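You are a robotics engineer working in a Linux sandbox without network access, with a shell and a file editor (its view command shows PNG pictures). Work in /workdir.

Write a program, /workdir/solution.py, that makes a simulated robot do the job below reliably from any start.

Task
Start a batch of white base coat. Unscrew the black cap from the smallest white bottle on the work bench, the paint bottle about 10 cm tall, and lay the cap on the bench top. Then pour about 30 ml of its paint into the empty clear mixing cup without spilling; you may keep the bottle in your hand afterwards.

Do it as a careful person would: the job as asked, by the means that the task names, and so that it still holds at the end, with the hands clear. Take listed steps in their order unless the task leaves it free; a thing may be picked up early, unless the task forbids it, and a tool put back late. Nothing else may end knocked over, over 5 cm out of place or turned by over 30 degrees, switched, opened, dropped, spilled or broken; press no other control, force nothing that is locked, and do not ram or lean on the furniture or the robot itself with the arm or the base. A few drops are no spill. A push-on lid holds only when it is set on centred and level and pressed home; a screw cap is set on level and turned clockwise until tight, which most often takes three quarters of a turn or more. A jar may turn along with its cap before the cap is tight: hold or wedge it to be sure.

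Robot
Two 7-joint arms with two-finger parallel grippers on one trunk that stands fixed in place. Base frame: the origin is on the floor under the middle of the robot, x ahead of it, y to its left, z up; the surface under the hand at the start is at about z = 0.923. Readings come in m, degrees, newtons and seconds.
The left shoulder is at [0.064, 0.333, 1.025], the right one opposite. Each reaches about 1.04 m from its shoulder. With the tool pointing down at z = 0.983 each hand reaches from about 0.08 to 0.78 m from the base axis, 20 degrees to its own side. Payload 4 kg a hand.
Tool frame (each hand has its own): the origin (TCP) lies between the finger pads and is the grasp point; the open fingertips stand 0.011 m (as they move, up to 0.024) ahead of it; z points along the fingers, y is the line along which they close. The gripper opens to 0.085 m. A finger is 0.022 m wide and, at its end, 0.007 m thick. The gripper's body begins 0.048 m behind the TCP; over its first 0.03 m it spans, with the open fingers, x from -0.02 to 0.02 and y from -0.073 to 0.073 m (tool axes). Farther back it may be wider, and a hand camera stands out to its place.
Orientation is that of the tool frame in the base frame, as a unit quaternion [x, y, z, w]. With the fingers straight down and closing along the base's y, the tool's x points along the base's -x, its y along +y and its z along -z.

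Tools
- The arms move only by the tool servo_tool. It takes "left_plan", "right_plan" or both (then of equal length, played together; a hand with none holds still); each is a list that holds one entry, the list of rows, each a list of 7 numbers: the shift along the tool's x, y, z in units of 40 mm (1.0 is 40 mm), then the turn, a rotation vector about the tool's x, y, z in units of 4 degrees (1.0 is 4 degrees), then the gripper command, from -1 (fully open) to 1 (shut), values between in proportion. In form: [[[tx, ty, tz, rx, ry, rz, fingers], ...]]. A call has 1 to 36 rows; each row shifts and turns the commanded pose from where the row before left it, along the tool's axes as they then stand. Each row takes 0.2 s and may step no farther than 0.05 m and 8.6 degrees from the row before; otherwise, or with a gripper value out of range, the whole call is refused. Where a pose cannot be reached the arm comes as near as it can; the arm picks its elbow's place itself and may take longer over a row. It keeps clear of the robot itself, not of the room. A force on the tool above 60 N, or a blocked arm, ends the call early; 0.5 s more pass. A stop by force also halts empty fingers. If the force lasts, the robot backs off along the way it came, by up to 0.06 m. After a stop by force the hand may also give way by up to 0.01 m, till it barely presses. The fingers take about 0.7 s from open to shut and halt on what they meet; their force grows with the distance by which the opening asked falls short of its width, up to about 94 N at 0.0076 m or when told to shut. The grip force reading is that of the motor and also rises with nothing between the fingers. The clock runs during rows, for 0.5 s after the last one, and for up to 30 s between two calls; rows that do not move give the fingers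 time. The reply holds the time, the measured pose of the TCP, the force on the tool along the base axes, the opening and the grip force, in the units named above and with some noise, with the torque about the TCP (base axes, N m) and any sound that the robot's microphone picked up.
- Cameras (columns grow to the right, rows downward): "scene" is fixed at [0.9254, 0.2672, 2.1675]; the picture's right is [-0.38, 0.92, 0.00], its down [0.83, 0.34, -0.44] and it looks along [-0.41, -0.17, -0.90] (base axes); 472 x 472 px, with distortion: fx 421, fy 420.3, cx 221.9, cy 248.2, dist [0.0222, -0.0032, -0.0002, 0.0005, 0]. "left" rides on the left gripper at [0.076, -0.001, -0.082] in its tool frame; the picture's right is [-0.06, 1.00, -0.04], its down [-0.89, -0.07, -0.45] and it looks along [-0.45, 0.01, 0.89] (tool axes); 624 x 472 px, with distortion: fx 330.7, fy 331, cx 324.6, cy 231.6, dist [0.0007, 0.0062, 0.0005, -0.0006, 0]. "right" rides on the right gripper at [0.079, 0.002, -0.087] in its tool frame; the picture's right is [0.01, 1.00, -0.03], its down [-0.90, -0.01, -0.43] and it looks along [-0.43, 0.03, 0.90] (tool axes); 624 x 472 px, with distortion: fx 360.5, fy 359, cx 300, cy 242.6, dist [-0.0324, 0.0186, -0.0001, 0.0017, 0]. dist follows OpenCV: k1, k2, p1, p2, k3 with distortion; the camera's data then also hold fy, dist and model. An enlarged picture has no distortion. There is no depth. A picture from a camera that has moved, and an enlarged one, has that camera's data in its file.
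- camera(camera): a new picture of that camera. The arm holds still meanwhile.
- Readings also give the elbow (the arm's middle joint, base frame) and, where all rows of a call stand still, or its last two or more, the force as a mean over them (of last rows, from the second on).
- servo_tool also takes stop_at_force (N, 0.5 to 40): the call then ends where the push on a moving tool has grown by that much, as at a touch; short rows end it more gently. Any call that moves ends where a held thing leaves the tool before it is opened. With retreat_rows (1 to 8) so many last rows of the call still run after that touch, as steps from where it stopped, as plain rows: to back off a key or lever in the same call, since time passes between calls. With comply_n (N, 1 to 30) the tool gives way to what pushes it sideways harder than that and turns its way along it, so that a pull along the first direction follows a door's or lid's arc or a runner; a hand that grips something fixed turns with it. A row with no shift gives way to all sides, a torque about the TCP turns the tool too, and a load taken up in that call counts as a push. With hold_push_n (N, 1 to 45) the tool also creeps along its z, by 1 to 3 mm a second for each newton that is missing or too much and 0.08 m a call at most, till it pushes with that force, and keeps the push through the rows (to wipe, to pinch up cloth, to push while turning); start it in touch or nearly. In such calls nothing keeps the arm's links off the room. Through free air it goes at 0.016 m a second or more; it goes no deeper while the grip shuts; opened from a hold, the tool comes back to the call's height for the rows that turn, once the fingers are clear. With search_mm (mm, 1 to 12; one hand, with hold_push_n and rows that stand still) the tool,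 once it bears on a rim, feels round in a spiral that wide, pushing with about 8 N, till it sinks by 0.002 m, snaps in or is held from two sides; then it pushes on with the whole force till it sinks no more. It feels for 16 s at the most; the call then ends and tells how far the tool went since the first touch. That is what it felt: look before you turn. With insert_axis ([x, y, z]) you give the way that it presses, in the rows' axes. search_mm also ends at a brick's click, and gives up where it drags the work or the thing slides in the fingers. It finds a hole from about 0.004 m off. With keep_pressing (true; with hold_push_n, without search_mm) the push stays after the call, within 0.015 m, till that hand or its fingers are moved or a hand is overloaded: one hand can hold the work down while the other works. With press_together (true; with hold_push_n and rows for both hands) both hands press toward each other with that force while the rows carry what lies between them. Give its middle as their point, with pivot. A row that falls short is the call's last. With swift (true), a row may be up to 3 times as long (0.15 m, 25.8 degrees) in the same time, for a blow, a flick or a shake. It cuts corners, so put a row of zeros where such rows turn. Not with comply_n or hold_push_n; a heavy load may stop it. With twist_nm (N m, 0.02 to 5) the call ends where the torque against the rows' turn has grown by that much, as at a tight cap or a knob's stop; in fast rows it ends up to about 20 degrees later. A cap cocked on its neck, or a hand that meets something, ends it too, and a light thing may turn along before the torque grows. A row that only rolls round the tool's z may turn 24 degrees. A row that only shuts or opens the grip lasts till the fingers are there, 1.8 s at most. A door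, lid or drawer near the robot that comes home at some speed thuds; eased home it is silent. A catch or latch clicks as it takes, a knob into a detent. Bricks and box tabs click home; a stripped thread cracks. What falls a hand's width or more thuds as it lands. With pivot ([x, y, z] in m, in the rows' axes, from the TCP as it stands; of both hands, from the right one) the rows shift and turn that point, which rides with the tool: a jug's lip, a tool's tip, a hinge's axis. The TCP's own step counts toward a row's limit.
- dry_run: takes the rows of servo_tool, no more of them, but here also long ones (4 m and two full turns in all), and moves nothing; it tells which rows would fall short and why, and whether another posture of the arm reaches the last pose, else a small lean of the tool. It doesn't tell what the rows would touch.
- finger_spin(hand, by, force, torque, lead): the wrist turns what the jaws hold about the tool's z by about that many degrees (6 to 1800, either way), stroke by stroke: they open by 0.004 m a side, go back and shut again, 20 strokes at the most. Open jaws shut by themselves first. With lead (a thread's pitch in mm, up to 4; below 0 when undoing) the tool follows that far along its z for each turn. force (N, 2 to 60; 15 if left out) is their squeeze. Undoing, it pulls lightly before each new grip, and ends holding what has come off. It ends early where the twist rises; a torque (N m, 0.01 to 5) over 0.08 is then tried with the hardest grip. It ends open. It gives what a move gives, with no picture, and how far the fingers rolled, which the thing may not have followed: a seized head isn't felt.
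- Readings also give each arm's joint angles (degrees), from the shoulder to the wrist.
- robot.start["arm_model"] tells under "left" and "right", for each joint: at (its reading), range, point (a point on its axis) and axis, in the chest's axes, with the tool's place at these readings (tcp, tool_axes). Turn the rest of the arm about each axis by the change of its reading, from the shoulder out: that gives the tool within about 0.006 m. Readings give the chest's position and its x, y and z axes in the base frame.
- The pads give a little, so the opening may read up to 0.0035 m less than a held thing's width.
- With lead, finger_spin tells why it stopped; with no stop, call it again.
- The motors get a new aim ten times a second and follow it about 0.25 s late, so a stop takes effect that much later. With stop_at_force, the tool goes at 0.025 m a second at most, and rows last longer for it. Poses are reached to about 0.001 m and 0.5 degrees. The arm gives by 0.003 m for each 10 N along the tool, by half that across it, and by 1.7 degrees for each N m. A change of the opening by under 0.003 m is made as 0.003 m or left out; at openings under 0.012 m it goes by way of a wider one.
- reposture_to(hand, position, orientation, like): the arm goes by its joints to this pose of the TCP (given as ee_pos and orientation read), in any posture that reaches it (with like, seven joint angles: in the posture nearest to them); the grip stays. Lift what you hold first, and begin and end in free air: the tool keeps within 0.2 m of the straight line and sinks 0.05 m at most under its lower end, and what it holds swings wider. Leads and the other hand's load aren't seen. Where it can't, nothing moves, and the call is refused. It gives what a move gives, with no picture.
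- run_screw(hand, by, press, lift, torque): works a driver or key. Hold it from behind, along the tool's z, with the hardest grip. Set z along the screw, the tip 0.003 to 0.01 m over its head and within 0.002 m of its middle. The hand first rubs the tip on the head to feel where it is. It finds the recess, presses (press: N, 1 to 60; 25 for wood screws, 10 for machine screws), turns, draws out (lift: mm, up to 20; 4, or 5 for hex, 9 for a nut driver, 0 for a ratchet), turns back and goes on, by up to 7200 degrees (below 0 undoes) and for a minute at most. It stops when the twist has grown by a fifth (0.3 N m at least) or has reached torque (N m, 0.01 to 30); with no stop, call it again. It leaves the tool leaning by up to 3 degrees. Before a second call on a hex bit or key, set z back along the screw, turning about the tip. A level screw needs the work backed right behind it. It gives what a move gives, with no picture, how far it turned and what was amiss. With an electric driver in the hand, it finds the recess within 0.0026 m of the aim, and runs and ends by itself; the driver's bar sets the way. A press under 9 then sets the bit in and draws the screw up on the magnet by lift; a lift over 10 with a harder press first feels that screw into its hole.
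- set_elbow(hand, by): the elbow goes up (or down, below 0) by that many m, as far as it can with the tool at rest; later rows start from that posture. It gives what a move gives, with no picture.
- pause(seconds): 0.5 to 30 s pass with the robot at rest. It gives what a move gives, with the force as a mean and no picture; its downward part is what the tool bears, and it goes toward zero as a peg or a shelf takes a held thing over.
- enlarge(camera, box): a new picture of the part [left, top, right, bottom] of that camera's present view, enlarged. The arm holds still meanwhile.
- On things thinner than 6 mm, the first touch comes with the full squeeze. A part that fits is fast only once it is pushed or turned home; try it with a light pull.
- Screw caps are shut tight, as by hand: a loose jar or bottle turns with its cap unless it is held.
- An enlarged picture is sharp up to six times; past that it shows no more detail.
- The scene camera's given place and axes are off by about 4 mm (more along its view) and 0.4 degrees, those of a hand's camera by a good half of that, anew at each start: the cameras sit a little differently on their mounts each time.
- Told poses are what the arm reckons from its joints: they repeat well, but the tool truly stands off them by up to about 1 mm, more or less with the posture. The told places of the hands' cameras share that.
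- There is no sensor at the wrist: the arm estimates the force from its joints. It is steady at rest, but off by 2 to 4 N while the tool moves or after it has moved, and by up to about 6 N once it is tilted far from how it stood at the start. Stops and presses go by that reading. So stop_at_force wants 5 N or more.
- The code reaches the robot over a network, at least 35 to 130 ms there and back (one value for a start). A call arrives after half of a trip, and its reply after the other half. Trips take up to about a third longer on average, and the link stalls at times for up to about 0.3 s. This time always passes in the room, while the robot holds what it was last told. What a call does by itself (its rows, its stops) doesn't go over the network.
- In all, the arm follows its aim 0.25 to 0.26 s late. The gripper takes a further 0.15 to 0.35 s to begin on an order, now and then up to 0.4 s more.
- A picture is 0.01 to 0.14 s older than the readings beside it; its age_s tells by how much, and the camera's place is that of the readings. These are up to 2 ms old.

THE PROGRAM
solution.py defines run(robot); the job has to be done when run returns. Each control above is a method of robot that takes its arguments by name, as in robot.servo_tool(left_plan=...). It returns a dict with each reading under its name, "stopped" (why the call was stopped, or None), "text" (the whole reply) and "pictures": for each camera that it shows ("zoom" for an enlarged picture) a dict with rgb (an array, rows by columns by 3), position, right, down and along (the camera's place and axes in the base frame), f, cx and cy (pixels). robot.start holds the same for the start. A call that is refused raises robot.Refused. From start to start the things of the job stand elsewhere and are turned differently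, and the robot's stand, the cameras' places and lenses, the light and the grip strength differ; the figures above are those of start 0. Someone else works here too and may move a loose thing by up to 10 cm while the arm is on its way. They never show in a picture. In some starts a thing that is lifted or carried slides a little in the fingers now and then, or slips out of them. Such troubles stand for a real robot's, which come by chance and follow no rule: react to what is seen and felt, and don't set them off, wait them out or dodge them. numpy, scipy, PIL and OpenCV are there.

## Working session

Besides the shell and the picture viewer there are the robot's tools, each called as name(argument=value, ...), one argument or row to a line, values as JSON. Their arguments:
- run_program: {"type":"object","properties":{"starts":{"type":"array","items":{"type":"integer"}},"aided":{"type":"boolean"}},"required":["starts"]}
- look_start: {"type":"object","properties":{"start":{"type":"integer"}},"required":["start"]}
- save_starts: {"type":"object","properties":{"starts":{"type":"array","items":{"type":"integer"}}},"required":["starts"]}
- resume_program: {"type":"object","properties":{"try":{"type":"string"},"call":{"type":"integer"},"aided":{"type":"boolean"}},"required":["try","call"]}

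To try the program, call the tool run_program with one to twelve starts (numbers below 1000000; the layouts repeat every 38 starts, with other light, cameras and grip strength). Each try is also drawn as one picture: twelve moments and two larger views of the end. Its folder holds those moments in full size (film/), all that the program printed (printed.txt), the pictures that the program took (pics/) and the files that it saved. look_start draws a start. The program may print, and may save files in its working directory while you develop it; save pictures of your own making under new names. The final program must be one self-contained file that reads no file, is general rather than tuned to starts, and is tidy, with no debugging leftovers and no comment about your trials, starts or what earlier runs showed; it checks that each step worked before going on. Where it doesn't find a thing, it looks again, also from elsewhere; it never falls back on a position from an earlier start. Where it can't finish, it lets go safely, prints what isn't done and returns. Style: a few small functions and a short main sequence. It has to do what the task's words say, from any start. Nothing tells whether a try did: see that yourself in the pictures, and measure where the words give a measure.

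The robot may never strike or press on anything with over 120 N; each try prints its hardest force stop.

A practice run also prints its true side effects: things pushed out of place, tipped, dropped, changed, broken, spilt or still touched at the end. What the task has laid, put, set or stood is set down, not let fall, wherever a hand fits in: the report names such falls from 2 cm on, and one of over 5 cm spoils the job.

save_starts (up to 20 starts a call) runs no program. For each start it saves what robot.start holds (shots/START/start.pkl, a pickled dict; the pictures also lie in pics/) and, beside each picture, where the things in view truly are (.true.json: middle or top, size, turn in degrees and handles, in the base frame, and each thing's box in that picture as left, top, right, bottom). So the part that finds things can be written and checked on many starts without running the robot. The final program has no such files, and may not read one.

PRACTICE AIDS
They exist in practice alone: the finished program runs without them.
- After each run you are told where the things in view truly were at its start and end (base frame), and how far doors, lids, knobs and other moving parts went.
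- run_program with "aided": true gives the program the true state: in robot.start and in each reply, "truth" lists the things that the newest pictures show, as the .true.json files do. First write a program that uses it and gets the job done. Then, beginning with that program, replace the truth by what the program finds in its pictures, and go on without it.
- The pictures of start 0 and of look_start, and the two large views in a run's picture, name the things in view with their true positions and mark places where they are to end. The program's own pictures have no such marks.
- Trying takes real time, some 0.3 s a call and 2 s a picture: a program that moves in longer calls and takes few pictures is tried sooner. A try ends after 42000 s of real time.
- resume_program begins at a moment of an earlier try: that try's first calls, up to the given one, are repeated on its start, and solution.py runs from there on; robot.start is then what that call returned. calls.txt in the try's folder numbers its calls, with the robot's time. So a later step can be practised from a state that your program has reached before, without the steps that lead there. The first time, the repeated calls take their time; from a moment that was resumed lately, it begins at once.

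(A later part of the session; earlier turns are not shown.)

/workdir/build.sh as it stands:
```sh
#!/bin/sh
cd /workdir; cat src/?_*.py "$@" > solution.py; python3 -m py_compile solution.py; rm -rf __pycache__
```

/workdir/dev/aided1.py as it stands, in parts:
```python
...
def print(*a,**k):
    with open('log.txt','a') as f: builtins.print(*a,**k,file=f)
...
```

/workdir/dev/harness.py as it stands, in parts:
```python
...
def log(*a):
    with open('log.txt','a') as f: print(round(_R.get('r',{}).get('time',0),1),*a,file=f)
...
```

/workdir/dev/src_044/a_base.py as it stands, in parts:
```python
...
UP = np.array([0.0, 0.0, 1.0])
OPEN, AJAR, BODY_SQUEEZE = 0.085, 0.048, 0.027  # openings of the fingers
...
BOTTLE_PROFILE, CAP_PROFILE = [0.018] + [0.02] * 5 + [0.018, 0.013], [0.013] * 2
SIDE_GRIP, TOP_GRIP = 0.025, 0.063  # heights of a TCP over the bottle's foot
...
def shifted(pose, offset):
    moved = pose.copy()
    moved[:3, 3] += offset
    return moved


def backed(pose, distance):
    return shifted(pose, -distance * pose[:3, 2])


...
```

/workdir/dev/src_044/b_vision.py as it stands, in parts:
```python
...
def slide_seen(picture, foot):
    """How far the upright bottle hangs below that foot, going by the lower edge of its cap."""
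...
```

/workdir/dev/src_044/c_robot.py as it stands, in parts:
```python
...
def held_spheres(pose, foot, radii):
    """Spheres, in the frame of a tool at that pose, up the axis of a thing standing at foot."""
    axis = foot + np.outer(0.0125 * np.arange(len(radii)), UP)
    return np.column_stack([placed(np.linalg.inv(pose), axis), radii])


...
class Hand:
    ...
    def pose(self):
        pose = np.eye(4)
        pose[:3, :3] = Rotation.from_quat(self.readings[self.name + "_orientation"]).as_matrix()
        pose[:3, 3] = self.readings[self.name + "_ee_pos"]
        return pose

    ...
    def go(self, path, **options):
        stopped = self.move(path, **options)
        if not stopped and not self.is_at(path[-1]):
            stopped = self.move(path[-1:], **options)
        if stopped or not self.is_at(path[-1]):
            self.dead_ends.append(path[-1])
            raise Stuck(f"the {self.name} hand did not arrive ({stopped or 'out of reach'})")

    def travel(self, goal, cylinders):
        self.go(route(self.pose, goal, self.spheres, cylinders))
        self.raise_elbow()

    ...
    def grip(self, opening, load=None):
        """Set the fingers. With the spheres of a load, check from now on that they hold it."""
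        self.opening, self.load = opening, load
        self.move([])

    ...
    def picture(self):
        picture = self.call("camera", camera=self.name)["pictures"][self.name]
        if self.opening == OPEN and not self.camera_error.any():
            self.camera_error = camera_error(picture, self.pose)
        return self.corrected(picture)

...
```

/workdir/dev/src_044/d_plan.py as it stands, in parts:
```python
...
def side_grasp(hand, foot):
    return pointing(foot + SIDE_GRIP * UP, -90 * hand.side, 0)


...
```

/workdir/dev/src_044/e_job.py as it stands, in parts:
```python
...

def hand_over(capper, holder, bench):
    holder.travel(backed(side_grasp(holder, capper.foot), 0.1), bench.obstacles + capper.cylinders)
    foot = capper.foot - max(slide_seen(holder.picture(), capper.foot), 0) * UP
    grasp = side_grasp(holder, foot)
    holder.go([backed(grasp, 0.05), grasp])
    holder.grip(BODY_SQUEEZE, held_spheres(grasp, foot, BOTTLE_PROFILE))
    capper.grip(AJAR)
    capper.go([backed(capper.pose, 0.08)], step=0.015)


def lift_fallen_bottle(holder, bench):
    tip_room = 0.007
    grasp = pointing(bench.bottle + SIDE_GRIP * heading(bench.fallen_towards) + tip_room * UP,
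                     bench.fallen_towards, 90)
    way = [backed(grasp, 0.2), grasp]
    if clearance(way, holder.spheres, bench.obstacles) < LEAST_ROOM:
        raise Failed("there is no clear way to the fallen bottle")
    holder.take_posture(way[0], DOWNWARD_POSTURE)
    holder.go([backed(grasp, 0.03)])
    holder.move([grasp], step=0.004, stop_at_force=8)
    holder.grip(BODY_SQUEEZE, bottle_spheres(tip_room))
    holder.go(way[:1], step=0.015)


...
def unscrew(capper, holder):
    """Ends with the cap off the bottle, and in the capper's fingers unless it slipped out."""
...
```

```bash
cd /workdir && grep -v truth runs/047_start957967/log.txt | sed -n '/meeting_place/,/hand_over/p' | cut -c1-170; cat > solution.py <<'E'
import numpy as np
def run(robot):
    s=robot.start
    print(s['text'][:1800])
    for k in s:
        if k.startswith('left') or k.startswith('right'): print(k, s[k])
E
```

```text
48.5 meeting_place [ 0.4    -0.06    1.1315]
48.5 meeting_place [ 0.42   -0.08    1.1315]
54.5     reposture_to right [ 0.4802 -0.3305  1.2396] tilt 60.1 gap 0.085 [-5 -6 -4 84 -1 72  1] elbow 1.443 F 0.0 [(-280, 0)] 
64.0     reposture_to left [0.5005 0.2902 1.2703] tilt 0.1 gap 0.085 [-26  -1  12 124  84 -80 -56] elbow 1.446 F 0.0 [(-310, 0)] 
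64.0 meeting_place [ 0.42   -0.08    1.1315]
64.0 choose ways_to_take right [{'dip': 75, 'yaw': 0}, 0.279, True]
66.2     servo_tool right [ 0.4504 -0.262   1.0693] tilt 74.9 gap 0.085 [  0   2  -9 102   0  61   0] elbow 1.445 F 0.0 [(-109, 0)] 
66.2 fit_cap (array([ 0.4771, -0.2584,  1.0052]), 0.9888888888888889)
67.6     servo_tool right [ 0.4688 -0.2601  1.0101] tilt 75.2 gap 0.085 [  1   7  -9 108   1  50   0] elbow 1.4419 F 0.0 [(-50, 0)] 
67.6 fit_cap (array([ 0.4775, -0.2579,  1.0046]), 0.9222222222222223)
69.0     servo_tool right [ 0.4769 -0.2581  0.9761] tilt 75.1 gap 0.085 [  2  11  -9 111   3  44  -2] elbow 1.4392 F 0.1 [(-16, 0)] 
71.5     servo_tool right [ 0.4768 -0.2582  0.9768] tilt 75.0 gap 0.0343 [  2  10  -9 111   3  44  -2] elbow 1.439 F 24.3 [(-16, 0)] 
73.5     servo_tool right [ 0.4769 -0.2583  1.0472] tilt 75.0 gap 0.0343 [  2   6  -9 102   2  57  -1] elbow 1.443 F 24.8 [(-16, 0)] 
75.8     servo_tool right [ 0.4195 -0.0794  1.1028] tilt 75.0 gap 0.0343 [ 14   8 -21  90   0  68  10] elbow 1.4421 F 24.1 [(-17, 0)] 
79.4     servo_tool left [0.42   0.0205 1.0643] tilt 0.1 gap 0.085 [ -7  38  -9 123  91 -85 -20] elbow 1.3581 F 0.0 [(23, 0)] 
79.4 slide_seen 0.004000000000000014
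80.8     servo_tool left [ 0.4207 -0.0788  1.0602] tilt 0.1 gap 0.085 [  5  40 -15 120  78 -76 -18] elbow 1.348 F 0.0 [(27, 0)] 
82.6     servo_tool left [ 0.4205 -0.0785  1.0605] tilt 0.1 gap 0.0328 [  5  40 -15 120  78 -76 -18] elbow 1.3489 F 22.5 [(26, 0)] 
84.0     servo_tool right [ 0.4196 -0.0799  1.103 ] tilt 74.9 gap 0.0484 [ 14   8 -21  90   0  68  10] elbow 1.4419 F 0.2 [(-16, 0)] 
85.8     servo_tool right [ 0.4055 -0.0946  1.1806] tilt 74.9 gap 0.0484 [ 13   4 -21  80  -1  81  11] elbow 1.444 F 0.1 [(-95, 0)] 
85.8 hand_over None
```

resume_program(
  try="046_start957967",
  call=48,
)

```text
start 957967: the program ran to its end; ended at 82 s after 0 calls; force stops 0; side effects: mixing cup tipped; mixing cup was pushed out of place; mixing cup is still touched; mixing cup does not stay where it was left; picture: runs/048_start957967/film.png
truly, at the start (base frame, m): white paint bottle middle [0.477, -0.259, 0.96], turned 163.0 degrees; work bench top top [0.589, 0.118, 0.912], turned -90.0 degrees; mixing cup middle [0.417, 0.132, 0.953], turned -150.0 degrees; bottle cap middle [0.477, -0.259, 1.004], turned 163.0 degrees; bottle cap middle [0.564, 0.148, 1.071], turned -137.0 degrees; gloss clear bottle middle [0.564, 0.148, 0.995], turned -137.0 degrees; bottle cap middle [0.561, 0.339, 1.108], turned -63.0 degrees; nitrile glove middle [0.581, -0.299, 0.923]; paper slip middle [0.548, -0.142, 0.915], its own corners [[0.52, -0.131, 0.914], [0.554, -0.171, 0.914], [0.575, -0.153, 0.914], [0.541, -0.113, 0.914]], 100% lying open; cup lid middle [0.548, -0.142, 0.915], turned -90.0 degrees; reducer bottle middle [0.561, 0.339, 1.013], turned -63.0 degrees; plastic bag middle [0.333, -0.65, 0.946]; tracing pad middle [0.558, -0.571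, 0.951], turned -81.0 degrees; sketch pad middle [0.566, -0.581, 0.961], turned -83.0 degrees
truly, at the end (base frame, m): white paint bottle middle [0.421, -0.08, 1.057], turned -171.0 degrees; work bench top top [0.589, 0.118, 0.912], turned -90.0 degrees; mixing cup middle [0.418, 0.093, 0.959], turned -156.0 degrees; bottle cap middle [0.422, -0.081, 1.1], turned -171.0 degrees; paper slip middle [0.548, -0.142, 0.915], its own corners [[0.52, -0.131, 0.914], [0.554, -0.171, 0.914], [0.575, -0.153, 0.914], [0.541, -0.113, 0.914]], 100% lying open; cup lid middle [0.548, -0.142, 0.915], turned -90.0 degrees; bottle cap middle [0.564, 0.148, 1.071], turned -137.0 degrees; gloss clear bottle middle [0.564, 0.148, 0.995], turned -137.0 degrees; nitrile glove middle [0.581, -0.299, 0.923]; nitrile glove middle [0.776, -0.281, 0.923]; bottle cap middle [0.561, 0.339, 1.108], turned -63.0 degrees; reducer bottle middle [0.561, 0.339, 1.013], turned -63.0 degrees
time: 82.0
left_ee_pos: [0.4207, -0.0808, 1.0365]
left_orientation: [-0.515, 0.516, -0.484, -0.484]
left_wrist_force: [0.2, -4.5, 16.0]
left_ft_torque: [2.79, -0.03, 0.06]
left_finger_gap: 0.085
left_grip_force: 0.0
left_joint angles: [11.7, 39.5, -5.4, 120.2, 77.5, -78.0, -19.1]
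left_elbow: [0.3229, 0.281, 1.35]
right_ee_pos: [0.4206, -0.0801, 1.099]
right_orientation: [0.916, 0.379, 0.12, -0.051]
right_wrist_force: [-1.2, 0.1, -0.4]
right_ft_torque: [0.08, -0.07, -0.13]
right_finger_gap: 0.0331
right_grip_force: 21.0
right_joint angles: [14.2, 7.8, -20.9, 90.8, 0.0, 67.2, 10.4]
right_elbow: [0.114, -0.322, 1.4421]
left joints allow a turn about the tool's z of: [190.0, -160.0]
chest position: [-0.0001, -0.0002, 1.0249]
chest axes: [[1.0, 0.0, 0.0001], [0.0, 1.0, 0.0001], [-0.0001, -0.0001, 1.0]]
left_ee_pos [0.4207, -0.0808, 1.0365]
left_orientation [-0.515, 0.516, -0.484, -0.484]
left_wrist_force [0.2, -4.5, 16.0]
left_ft_torque [2.79, -0.03, 0.06]
left_finger_gap 0.085
left_grip_force 0.0
left_joint angles [11.7, 39.5, -5.4, 120.2, 77.5, -78.0, -19.1]
left_elbow [0.3229, 0.281, 1.35]
right_ee_pos [0.4206, -0.0801, 1.099]
right_orientation [0.916, 0.379, 0.12, -0.051]
right_wrist_force [-1.2, 0.1, -0.4]
right_ft_torque [0.08, -0.07, -0.13]
right_finger_gap 0.0331
right_grip_force 21.0
right_joint angles [14.2, 7.8, -20.9, 90.8, 0.0, 67.2, 10.4]
right_elbow [0.114, -0.322, 1.4421]
left joints allow a turn about the tool's z of [190.0, -160.0]
```

```bash
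cd /workdir && cp dev/final_044.py solution.py; cat dev/slides.py; ls runs/045_start690211; python3 dev/slides.py 2>&1 | tail -50 | cut -c1-200
```

```text
import sys,re,glob,numpy as np
for d in sorted(glob.glob('/workdir/runs/'+sys.argv[1]+'*')):
    P={}; out=[]
    for l in open(d+'/log.txt'):
        r=re.search(r'(left|right) \[([^\]]*)\] tilt (\S+) gap (\S+)',l)
        if r: P[r.group(1)]=(np.array(r.group(2).split(),float),float(r.group(4)))
        r=re.search(r"^(\S+) .*'white pa', \[([^\]]*)\], (\w+)",l)
        if r:
            for h,(p,g) in P.items():
                if 0.03<g<0.036: out.append('%d%s:%+d/%s'%(float(r.group(1)),h[0],round(1000*(float(r.group(2).split(',')[2])-p[2])),r.group(3)))
    print(d.split('/')[-1],*out,'end',[(h[0],p[2]) for h,(p,g) in P.items() if 0.03<g<0.036])
calls.txt
film
film.png
pics
printed.txt
solution.py
Traceback (most recent call last):
  File "/workdir/dev/slides.py", line 2, in <module>
    for d in sorted(glob.glob('/workdir/runs/'+sys.argv[1]+'*')):
                                               ~~~~~~~~^^^
IndexError: list index out of range
```

```bash
cd /workdir && python3 - <<'E'
import glob,re,os
# measured slides in all logged runs
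rows=[]
for f in sorted(glob.glob('runs/*/log.txt')):
    s=[float(l.split()[2]) for l in open(f) if ' slide_seen ' in l and 'RAISED' not in l]
    if s: rows.append((f.split('/')[1],[round(1000*x,1) for x in s]))
print(len(rows))
for n,s in rows:
    if max(map(abs,s))>4: print(n,s)
import numpy as np
a=np.array([s[:2] for n,s in rows if len(s)>=2]); print(np.percentile(a,[5,25,50,75,95],axis=0))
E
python3 - <<'E'
import cv2,numpy as np,glob
ims=[]
for d in sorted(glob.glob('/workdir/runs/04[456]_*')):
    im=cv2.imread(d+'/film.png')[600:1000,695:1224]
    im=cv2.resize(im,(264,200),interpolation=cv2.INTER_AREA); cv2.putText(im,d.split('start')[1],(3,15),0,0.5,(0,0,255),2); ims.append(im)
cv2.imwrite('/workdir/dev/ends.png',np.vstack([np.hstack(ims[i:i+6]) for i in range(0,36,6)]))
E
```

```text
100
010_start14 [2.0, -8.5]
010_start2 [6.5, -5.0]
011_start13 [8.0, -0.5]
011_start14 [7.5, 3.5]
011_start2 [6.5, -2.0]
011_start9 [7.5, -1.5]
012_start13 [7.0, 0.0]
012_start14 [9.0, -1.5]
012_start2 [6.5, -0.5]
012_start9 [8.0, -2.5]
013_start38 [6.5, 0.0]
013_start39 [6.5, -2.5]
013_start40 [6.0, -0.5]
013_start41 [6.5, -1.0]
013_start42 [7.5, -1.0]
013_start43 [6.0, 0.0]
013_start44 [7.5, -3.5]
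013_start45 [8.5, -2.0]
013_start46 [7.5, -3.0]
013_start48 [6.5, -0.5]
013_start49 [23.0, 5.0, 7.5, 8.5, 3.0]
013_start50 [6.5, -1.0]
017_start79 [7.0, -1.5]
018_start48 [6.0, -1.0]
018_start49 [7.0, -1.0]
018_start53 [5.5, -2.0]
018_start54 [7.0, -3.0]
018_start55 [6.5, -2.5]
018_start56 [7.5, -2.5]
018_start57 [11.0, 3.5]
018_start77 [7.5, -2.0]
018_start78 [7.0, -1.0]
018_start90 [6.5, -1.0]
020_start116 [24.5, -1.5]
020_start129 [5.5, -3.5]
020_start17 [14.5, -2.5]
021_start116 [4.5, -2.0]
021_start17 [4.0, -2.0, -6.0]
028_start1033 [4.5, -2.5]
028_start1041 [5.0, -3.5]
034_start28 [8.0, -3.0]
035_start13 [6.5, -3.5]
041_start777839 [6.5, -3.0]
042_start1917 [31.5, 0.5]
042_start777839 [6.5, -2.0]
043_start1924 [15.5, -0.5]
[[ 0.975 -3.5  ]
 [ 2.    -2.5  ]
 [ 3.5   -2.   ]
 [ 6.5   -1.   ]
 [11.175  0.   ]]
```

View /workdir/dev/ends.png

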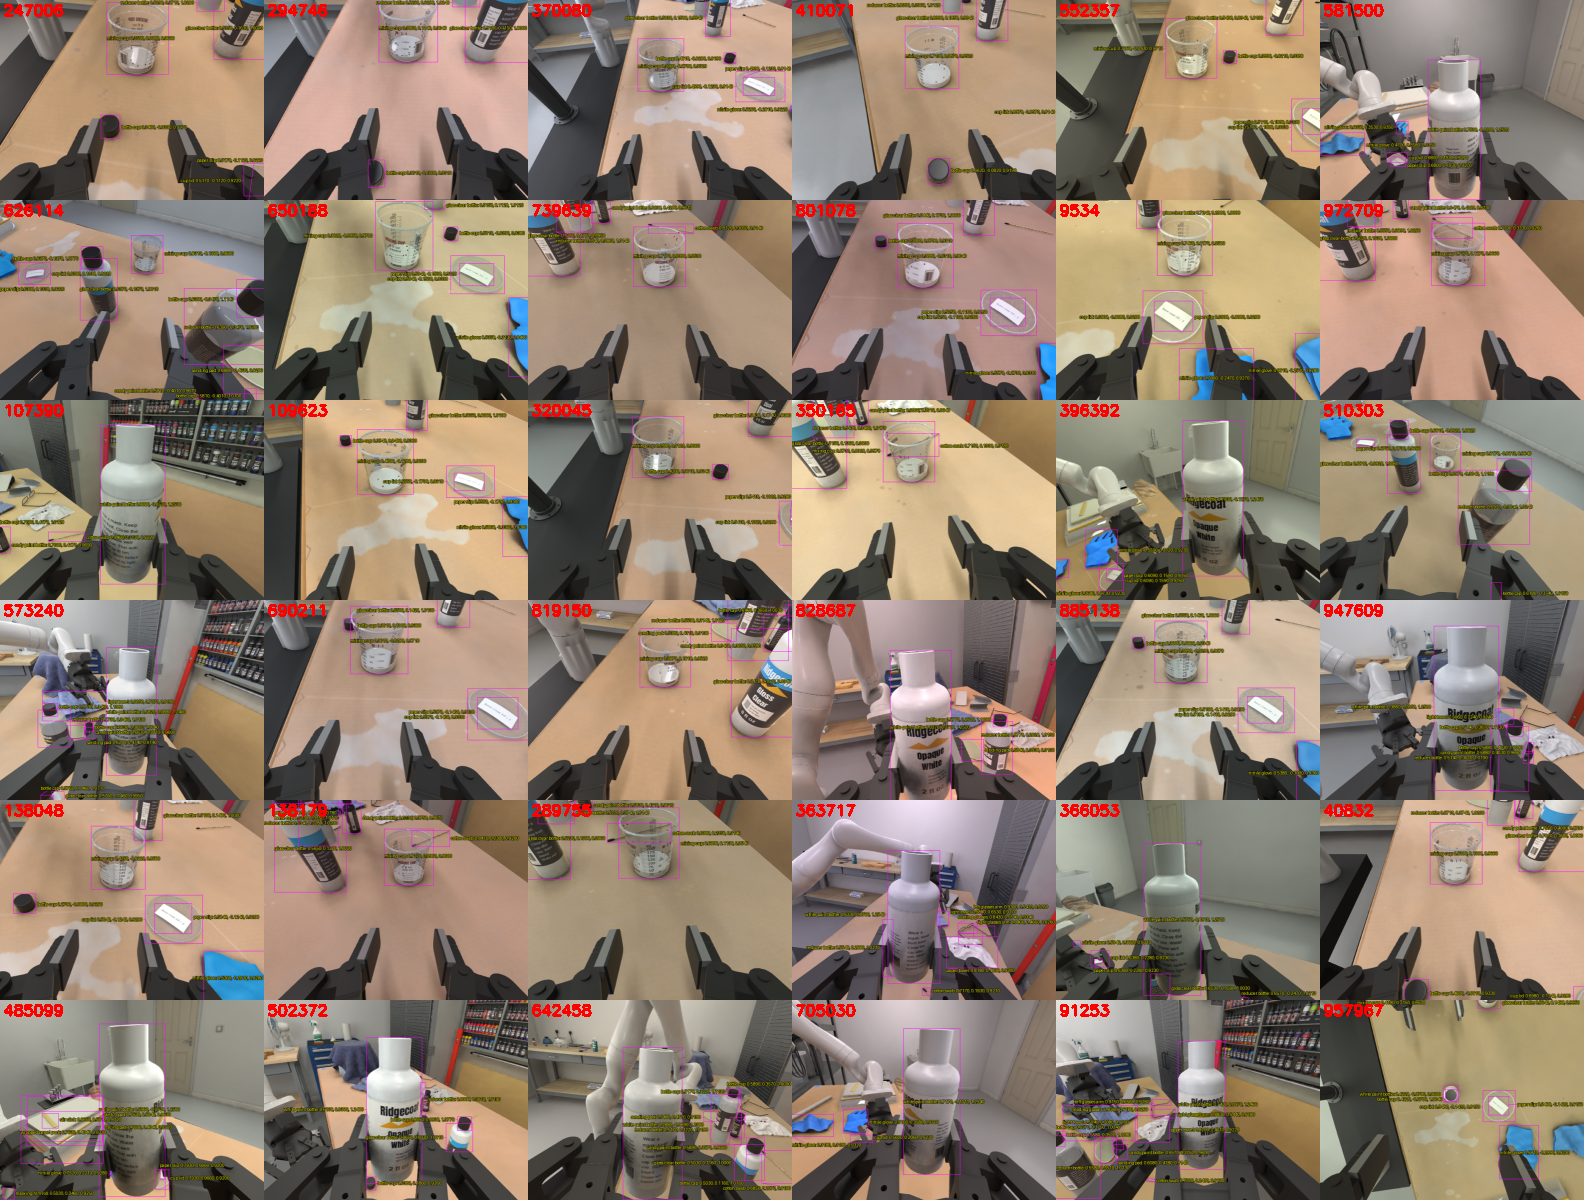

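```bash
cd /workdir && python3 - <<'E'
p='src/e_job.py'; s=open(p).read()
old=s[s.index('def hand_over('):s.index('def lift_fallen_bottle(')]
new='''def hand_over(capper, holder, bench):
    """A bottle that has slid down is raised again, since the holder has no room to go lower."""
    foot, clear = capper.foot, backed(capper.pose, 0.08)
    grasp = side_grasp(holder, foot)
    holder.travel(backed(grasp, 0.1), bench.obstacles + capper.cylinders)
    slide = max(slide_seen(holder.picture(), foot), 0)
    capper.load = held_spheres(capper.pose, foot - slide * UP, BOTTLE_PROFILE)
    capper.go([shifted(capper.pose, slide * UP)], step=0.01)
    holder.go([grasp])
    holder.grip(BODY_SQUEEZE, held_spheres(grasp, foot, BOTTLE_PROFILE))
    capper.grip(AJAR)
    capper.go([clear], step=0.015)


'''
open(p,'w').write(s.replace(old,new))
E
sed -n 66,141p runs/046_start138048/calls.txt | awk '{printf "%s:%s:%s ", $1,$2,substr($4,1,5)}'; cat > dev/joints_now.py <<'E'
def run(robot):
    s=robot.start
    print(s.get('stopped'), [l for l in s['text'].split('\n') if 'right_' not in l and 'chest' not in l])
E
cp dev/joints_now.py solution.py
```

```text
66:144.3:servo 67:145.9:servo 68:147.1:servo 69:147.2:camer 70:151.3:servo 71:154.1:servo 72:154.2:dry_r 73:154.3:dry_r 74:158.5:servo 75:160.9:servo 76:161.0:camer 77:161.1:enlar 78:161.3:enlar 79:169.1:servo 80:169.9:servo 81:170.7:servo 82:178.5:servo 83:182.7:servo 84:183.4:servo 85:183.5:dry_r 86:183.6:dry_r 87:187.8:servo 88:188.6:servo 89:188.7:camer 90:188.8:enlar 91:189.0:enlar 92:196.8:servo 93:198.0:servo 94:198.8:servo 95:200.9:pause 96:201.0:enlar 97:201.8:servo 98:203.9:pause 99:204.0:enlar 100:204.8:servo 101:206.9:pause 102:207.0:enlar 103:207.8:servo 104:209.9:pause 105:210.0:enlar 106:210.8:servo 107:212.9:pause 108:213.0:enlar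 109:213.8:servo 110:215.9:pause 111:216.0:enlar 112:216.8:servo 113:218.9:pause 114:219.0:enlar 115:219.8:servo 116:221.9:pause 117:222.0:enlar 118:222.8:servo 119:224.9:pause 120:225.0:enlar 121:226.4:servo 122:230.0:pause 123:230.1:enlar 124:231.7:servo 125:233.1:servo 126:236.7:pause 127:236.8:enlar 128:238.2:servo 129:239.7:servo 130:243.3:pause 131:243.3:enlar 132:244.8:servo 133:246.2:servo 134:249.8:pause 135:249.8:enlar 136:251.3:servo 137:252.7:servo 138:256.3:pause 139:256.4:enlar 140:264.2:servo 141:266.4:servo 
```

View /workdir/dev/z046.png

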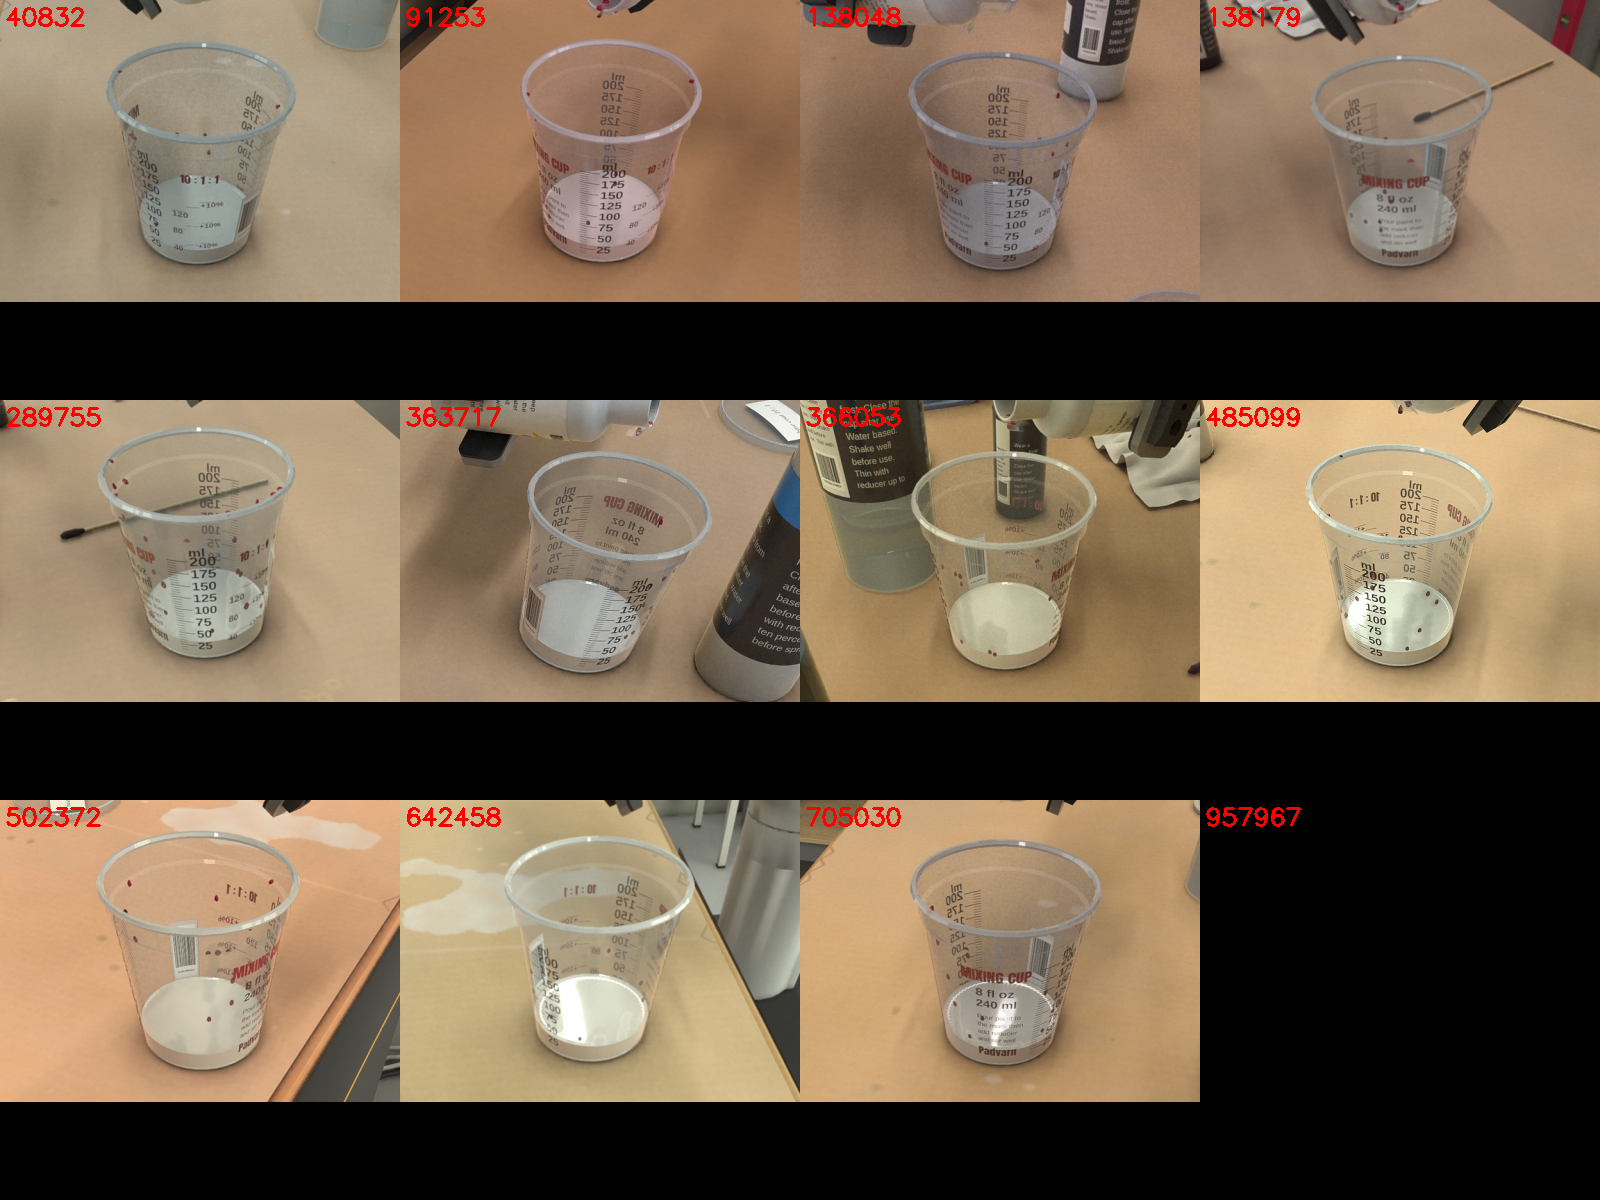

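resume_program(
  try="046_start138048",
  call=81,
)

```text
start 138048: the program ran to its end; ended at 171 s after 0 calls; force stops 0; side effects: none; picture: runs/049_start138048/film.png
truly, at the start (base frame, m): white paint bottle middle [0.635, -0.044, 0.966], turned -149.0 degrees; work bench top top [0.547, 0.135, 0.917], turned -90.0 degrees; mixing cup middle [0.425, -0.022, 0.958], turned 22.0 degrees; bottle cap middle [0.518, 0.148, 1.076], turned -117.0 degrees; gloss clear bottle middle [0.518, 0.148, 1.0], turned -117.0 degrees; bottle cap middle [0.51, 0.364, 1.113], turned -139.0 degrees; reducer bottle middle [0.51, 0.364, 1.019], turned -139.0 degrees; paper slip middle [0.504, -0.124, 0.92], its own corners [[0.476, -0.113, 0.919], [0.51, -0.153, 0.919], [0.531, -0.135, 0.919], [0.498, -0.095, 0.919]], 100% lying open; cup lid middle [0.504, -0.124, 0.92], turned -90.0 degrees; bottle cap middle [0.635, -0.044, 1.009], turned -149.0 degrees; nitrile glove middle [0.536, -0.281, 0.928]; bottle cap middle [0.586, 0.408, 1.009], turned -139.0 degrees; candy paint bottle middle [0.586, 0.408, 0.966], turned -139.0 degrees
truly, at the end (base frame, m): white paint bottle middle [0.43, 0.025, 1.06], turned -118.0 degrees; work bench top top [0.547, 0.135, 0.917], turned -90.0 degrees; mixing cup middle [0.425, -0.022, 0.958], turned 22.0 degrees; bottle cap middle [0.518, 0.148, 1.076], turned -117.0 degrees; gloss clear bottle middle [0.518, 0.148, 1.0], turned -117.0 degrees; paper slip middle [0.504, -0.124, 0.92], its own corners [[0.476, -0.113, 0.919], [0.51, -0.153, 0.919], [0.531, -0.135, 0.919], [0.498, -0.095, 0.919]], 100% lying open; cup lid middle [0.504, -0.124, 0.92], turned -90.0 degrees; nitrile glove middle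 [0.536, -0.281, 0.928]; bottle cap middle [0.279, -0.08, 0.926], turned 29.0 degrees; reducer bottle middle [0.51, 0.364, 1.019], turned -139.0 degrees; bottle cap middle [0.51, 0.364, 1.113], turned -139.0 degrees; nitrile glove middle [0.731, -0.264, 0.929]; tracing pad middle [0.511, -0.559, 0.954], turned -83.0 degrees; wrapped panel pack middle [0.509, -0.553, 0.934], turned -84.0 degrees; sketch pad middle [0.518, -0.569, 0.965], turned -84.0 degrees; bottle cap middle [0.586, 0.408, 1.009], turned -139.0 degrees
None ['time: 170.7', 'left_ee_pos: [0.4316, 0.0474, 1.0497]', 'left_orientation: [0.681, -0.657, 0.322, -0.026]', 'left_wrist_force: [2.7, 1.2, -1.3]', 'left_ft_torque: [-0.52, 0.11, -0.32]', 'left_finger_gap: 0.0333', 'left_grip_force: 26.4', 'left_joint angles: [-2.2, 1.6, -38.1, 117.5, 176.5, -23.6, -124.9]', 'left_elbow: [0.0679, 0.3371, 1.4463]', 'left hand out of reach, approached as far as the arm can: row 1 (row 1: joint 5 at its end (1 is at the shoulder); short by 0.004 m and 1.0 degrees)', "left joints allow a turn about the tool's z of: [300.0, -50.0]"]
```

```bash
cd /workdir && grep -v truth runs/047_start138048/log.txt | sed -n '/set_down \[/,$p' | cut -c1-170 | head -24
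```

```text
144.1 set_down [ 0.2796 -0.0788  0.9172]
144.1 fit_cap (array([ 0.2799, -0.0782,  0.9264]), 0.9444444444444444)
148.5     servo_tool right [ 0.481  -0.3301  1.2474] tilt 60.2 gap 0.048 [ 5 -5  4 82  1 74 -1] elbow 1.444 F 0.0 [(-152, 0)] 
151.2     servo_tool left [0.3787 0.0722 1.2256] tilt 0.4 gap 0.0333 [-18  12 -10 119  97 -94 -48] elbow 1.4359 F 26.8 [(25, 0)] 
151.2 choose ways_to_pour left [{'yaw': 20, 'swing': -30}, 0.035, True]
151.2 choose ways_to_watch right [{'yaw': 40, 'squint': 0, 'distance': 0.31}, 0.066, True]
155.7     servo_tool right [ 0.3919 -0.2158  1.0091] tilt 25.7 gap 0.048 [  2  27  43 127 -64  95 159] elbow 1.3969 F 0.1 [(242, 0)] 
158.1     servo_tool left [ 0.4244 -0.0152  1.225 ] tilt 0.3 gap 0.0333 [ -4   3 -20 131  60 -61 -38] elbow 1.4449 F 25.9 [(26, 0)] 
158.1 fit_cup (array([ 0.426 , -0.0226,  0.9164]), 0.9944444444444445)
158.1 paint_ml 0.0
166.3     servo_tool left [0.4319 0.045  1.0643] tilt 63.8 gap 0.0333 [  -4    0  -38  117  168  -25 -117] elbow 1.4461 F 26.4 [(11, 63)] 
171.4     servo_tool left [0.4328 0.0467 1.0387] tilt 67.7 gap 0.0333 [  87    0   51  120  175  -23 -123] elbow 1.4462 F 25.5 [(9, 67)] 
172.6     servo_tool left [0.431  0.0478 1.0376] tilt 70.1 gap 0.0333 [ 120    2   86  119  175  -25 -122] elbow 1.4449 F 26.6 [(8, 69)] 
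174.7 paint_ml 0.0
175.7     servo_tool left [0.4318 0.0488 1.0353] tilt 71.8 gap 0.0333 [ 120    6   88  119  167  -26 -114] elbow 1.4429 F 25.6 [(8, 71)] 
177.7 paint_ml 0.0
178.7     servo_tool left [0.4323 0.0481 1.033 ] tilt 74.1 gap 0.0333 [ 116    9   85  118  166  -29 -113] elbow 1.4401 F 26.3 [(7, 74)] 
180.7 paint_ml 0.0
181.7     servo_tool left [0.4316 0.0502 1.0322] tilt 76.0 gap 0.0333 [ 118   11   88  117  164  -30 -111] elbow 1.437 F 25.8 [(7, 75)] 
183.8 paint_ml 0.0
184.7     servo_tool left [0.4325 0.0495 1.0314] tilt 78.2 gap 0.0333 [ 116   14   87  116  163  -32 -110] elbow 1.4321 F 26.0 [(6, 78)] 
186.8 paint_ml 0.14047773445794945
187.7     servo_tool left [0.4323 0.0495 1.0324] tilt 79.8 gap 0.0333 [ 116   16   88  115  161  -34 -108] elbow 1.427 F 25.4 [(5, 79)] 
189.8 paint_ml 1.2676849903650536
```

```bash
cd /workdir && cat > dev/slid.py <<'E'


def open_bottle(hands, bench):
    hands.reverse(); capper, holder = hands
    bench.z = 0.9128; bench.cup = np.array([0.417, 0.132, bench.z]); bench.bottle = np.array([0.477, -0.259, bench.z])
    bench.bystanders = [(0.564, 0.148, 0.033, 0, 1.085), (0.561, 0.339, 0.033, 0, 1.12), (0.634, 0.384, 0.033, 0, 1.02)]
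    bench.spots = np.array([[0.4, -0.08, bench.z], [0.38, -0.06, bench.z]])
    capper.opening = BODY_SQUEEZE
    capper.load = held_spheres(capper.pose, capper.pose[:3, 3] - TOP_GRIP * UP, BOTTLE_PROFILE)
    hand_over(capper, holder, bench)
    unscrew(capper, holder)
E
./build.sh dev/harness.py dev/slid.py
```

```text
(no output)
```

resume_program(
  try="046_start957967",
  call=45,
  aided=true,
)

```text
start 957967: the program ran to its end; ended at 236 s after 84 calls; force stops 0; side effects: none; picture: runs/050_start957967/film.png
truly, at the start (base frame, m): white paint bottle middle [0.477, -0.259, 0.96], turned 163.0 degrees; work bench top top [0.589, 0.118, 0.912], turned -90.0 degrees; mixing cup middle [0.417, 0.132, 0.953], turned -150.0 degrees; bottle cap middle [0.477, -0.259, 1.004], turned 163.0 degrees; bottle cap middle [0.564, 0.148, 1.071], turned -137.0 degrees; gloss clear bottle middle [0.564, 0.148, 0.995], turned -137.0 degrees; bottle cap middle [0.561, 0.339, 1.108], turned -63.0 degrees; nitrile glove middle [0.581, -0.299, 0.923]; paper slip middle [0.548, -0.142, 0.915], its own corners [[0.52, -0.131, 0.914], [0.554, -0.171, 0.914], [0.575, -0.153, 0.914], [0.541, -0.113, 0.914]], 100% lying open; cup lid middle [0.548, -0.142, 0.915], turned -90.0 degrees; reducer bottle middle [0.561, 0.339, 1.013], turned -63.0 degrees; plastic bag middle [0.333, -0.65, 0.946]; tracing pad middle [0.558, -0.571, 0.951], turned -81.0 degrees; sketch pad middle [0.566, -0.581, 0.961], turned -83.0 degrees
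truly, at the end (base frame, m): white paint bottle middle [0.419, 0.142, 1.248], turned -142.0 degrees; work bench top top [0.589, 0.118, 0.912], turned -90.0 degrees; mixing cup middle [0.417, 0.132, 0.953], turned -150.0 degrees; bottle cap middle [0.401, -0.08, 0.92], turned 37.0 degrees; paper slip middle [0.548, -0.142, 0.915], its own corners [[0.52, -0.131, 0.914], [0.554, -0.171, 0.914], [0.575, -0.153, 0.914], [0.541, -0.113, 0.914]], 100% lying open; cup lid middle [0.548, -0.142, 0.915], turned -90.0 degrees; bottle cap middle [0.564, 0.148, 1.071], turned -137.0 degrees; gloss clear bottle middle [0.564, 0.148, 0.995], turned -137.0 degrees; bottle cap middle [0.561, 0.339, 1.108], turned -63.0 degrees; nitrile glove middle [0.581, -0.299, 0.923]; reducer bottle middle [0.561, 0.339, 1.013], turned -63.0 degrees; bottle cap middle [0.634, 0.384, 1.004], turned -142.0 degrees; nitrile glove middle [0.776, -0.281, 0.923]; candy paint bottle middle [0.634, 0.384, 0.96], turned -142.0 degrees
Done: the cap lies on the bench and the cup holds 29 ml.
```

```bash
cd /workdir && grep -v truth runs/050_start957967/log.txt | cut -c1-190 | head -22
```

```text
80.1     servo_tool left [0.4178 0.0199 1.0611] tilt 0.3 gap 0.085 [ -1  38  -1 124  90 -90 -19] elbow 1.358 F 0.0 [(-4, 1)] 
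80.1 camera_error [-0.0004  0.0006 -0.0045]
80.1 slide_seen 0.030000000000000037
81.6     servo_tool right [ 0.4204 -0.0802  1.1296] tilt 75.1 gap 0.0331 [ 14   7 -21  86   0  73  10] elbow 1.4421 F 21.7 [(-43, 1)] 
83.0     servo_tool left [ 0.42   -0.0794  1.0609] tilt 0.3 gap 0.085 [ 11  39  -6 120  77 -81 -20] elbow 1.353 F 0.0 [(26, 1)] 
85.2     servo_tool left [ 0.4201 -0.0795  1.0608] tilt 0.4 gap 0.0339 [ 11  39  -6 120  77 -81 -20] elbow 1.353 F 22.8 [(26, 1)] 
86.8     servo_tool right [ 0.4204 -0.0801  1.1292] tilt 75.0 gap 0.0484 [ 14   7 -21  86   0  72  10] elbow 1.4421 F 0.0 [(-42, 1)] 
88.2     servo_tool right [ 0.4073 -0.0943  1.1768] tilt 75.4 gap 0.0484 [ 13   5 -20  79  -2  82  12] elbow 1.444 F 0.1 [(-90, 1)] 
88.2 hand_over None
88.2 slide_seen -0.002499999999999992
90.7     servo_tool right [ 0.3874 -0.0795  1.1785] tilt 74.8 gap 0.0484 [ 26   6 -22  78  13  86 -48] elbow 1.443 F 0.0 [(-92, 1)] 
92.0     servo_tool left [ 0.4203 -0.0793  1.0606] tilt 14.9 gap 0.0339 [ 11  39  -6 120  77 -81  -5] elbow 1.3541 F 24.1 [(25, 14)] 
93.2     servo_tool right [ 0.3988 -0.08    1.1405] tilt 75.2 gap 0.0484 [ 25   8 -22  84  14  80 -48] elbow 1.4421 F 0.0 [(-54, 14)] 
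95.3     servo_tool right [ 0.3988 -0.08    1.1405] tilt 75.2 gap 0.0246 [ 25   7 -22  84  14  80 -48] elbow 1.4421 F 18.6 [(-54, 14)] 
122.6     finger_spin right [ 0.3964 -0.0794  1.1501] tilt 102.7 gap 0.0246 [  9   9 -41  82  17  82 159] elbow 1.4411 F 39.6 [(-64, 15)] it has come off its thread and is still held
123.6     servo_tool right [ 0.3964 -0.0794  1.1499] tilt 102.7 gap 0.0246 [  9   9 -41  82  17  82 159] elbow 1.4411 F 40.0 [(-64, 15)] 
125.2     servo_tool right [ 0.3937 -0.0793  1.1732] tilt 102.7 gap 0.0246 [ 10   9 -42  78  17  86 160] elbow 1.441 F 39.5 [(-87, 15)] 
129.9     servo_tool right [ 0.3938 -0.0796  1.1733] tilt 80.6 gap 0.0246 [ 24   7 -25  78  14  85   3] elbow 1.4431 F 40.2 [(-87, 15)] 
132.7     servo_tool right [ 0.3929 -0.0794  1.1716] tilt 75.1 gap 0.0246 [ 27   7 -20  79  13  85 -47] elbow 1.443 F 40.3 [(-86, 15)] 
134.0     servo_tool left [ 0.4202 -0.0794  1.0603] tilt 0.3 gap 0.0328 [ 10  39  -7 120  77 -80 -19] elbow 1.3522 F 23.0 [(26, 0)] 
134.0 unscrew None
136.6     servo_tool left [0.4207 0.0707 1.0608] tilt 0.3 gap 0.0328 [ -8  38   0 122  98 -93 -19] elbow 1.356 F 22.9 [(25, 0)] 
```

```bash
cd /workdir && ./build.sh && cp solution.py dev/final_051.py && rm -rf dev/src_051 && cp -r src dev/src_051 && diff dev/final_044.py solution.py; awk 'length>100' solution.py | wc -l; python3 - <<'E'
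import random,glob
random.seed(51)
used={int(d.split('start')[1]) for d in glob.glob('/workdir/runs/*_start*')}
lay=list(range(38)); random.shuffle(lay)
first=[87017,24842]; lay=[l for l in lay if l not in (87017%38,24842%38)]
s=first+[38*random.randrange(100,26000)+l for l in lay]
assert not used&set(s)
print(s[:12],s[12:24],s[24:36],s[36:],sep='\n')
E
```

```text
822,823c822,823
<     holder.travel(backed(side_grasp(holder, capper.foot), 0.1), bench.obstacles + capper.cylinders)
<     foot = capper.foot - max(slide_seen(holder.picture(), capper.foot), 0) * UP
---
>     """A bottle that has slid down is raised again, since the holder has no room to go lower."""
>     foot, clear = capper.foot, backed(capper.pose, 0.08)
825c825,829
<     holder.go([backed(grasp, 0.05), grasp])
---
>     holder.travel(backed(grasp, 0.1), bench.obstacles + capper.cylinders)
>     slide = max(slide_seen(holder.picture(), foot), 0)
>     capper.load = held_spheres(capper.pose, foot - slide * UP, BOTTLE_PROFILE)
>     capper.go([shifted(capper.pose, slide * UP)], step=0.01)
>     holder.go([grasp])
828c832
<     capper.go([backed(capper.pose, 0.08)], step=0.015)
---
>     capper.go([clear], step=0.015)
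0
[87017, 24842, 982131, 952777, 811534, 244463, 955436, 950527, 40475, 549373, 212978, 589156]
[19746, 79243, 136079, 986100, 920341, 741101, 137834, 221513, 687704, 581814, 23960, 854765]
[544798, 520508, 253939, 464320, 143277, 607480, 688359, 972259, 226192, 737746, 449919, 564538]
[620534, 150229]
```

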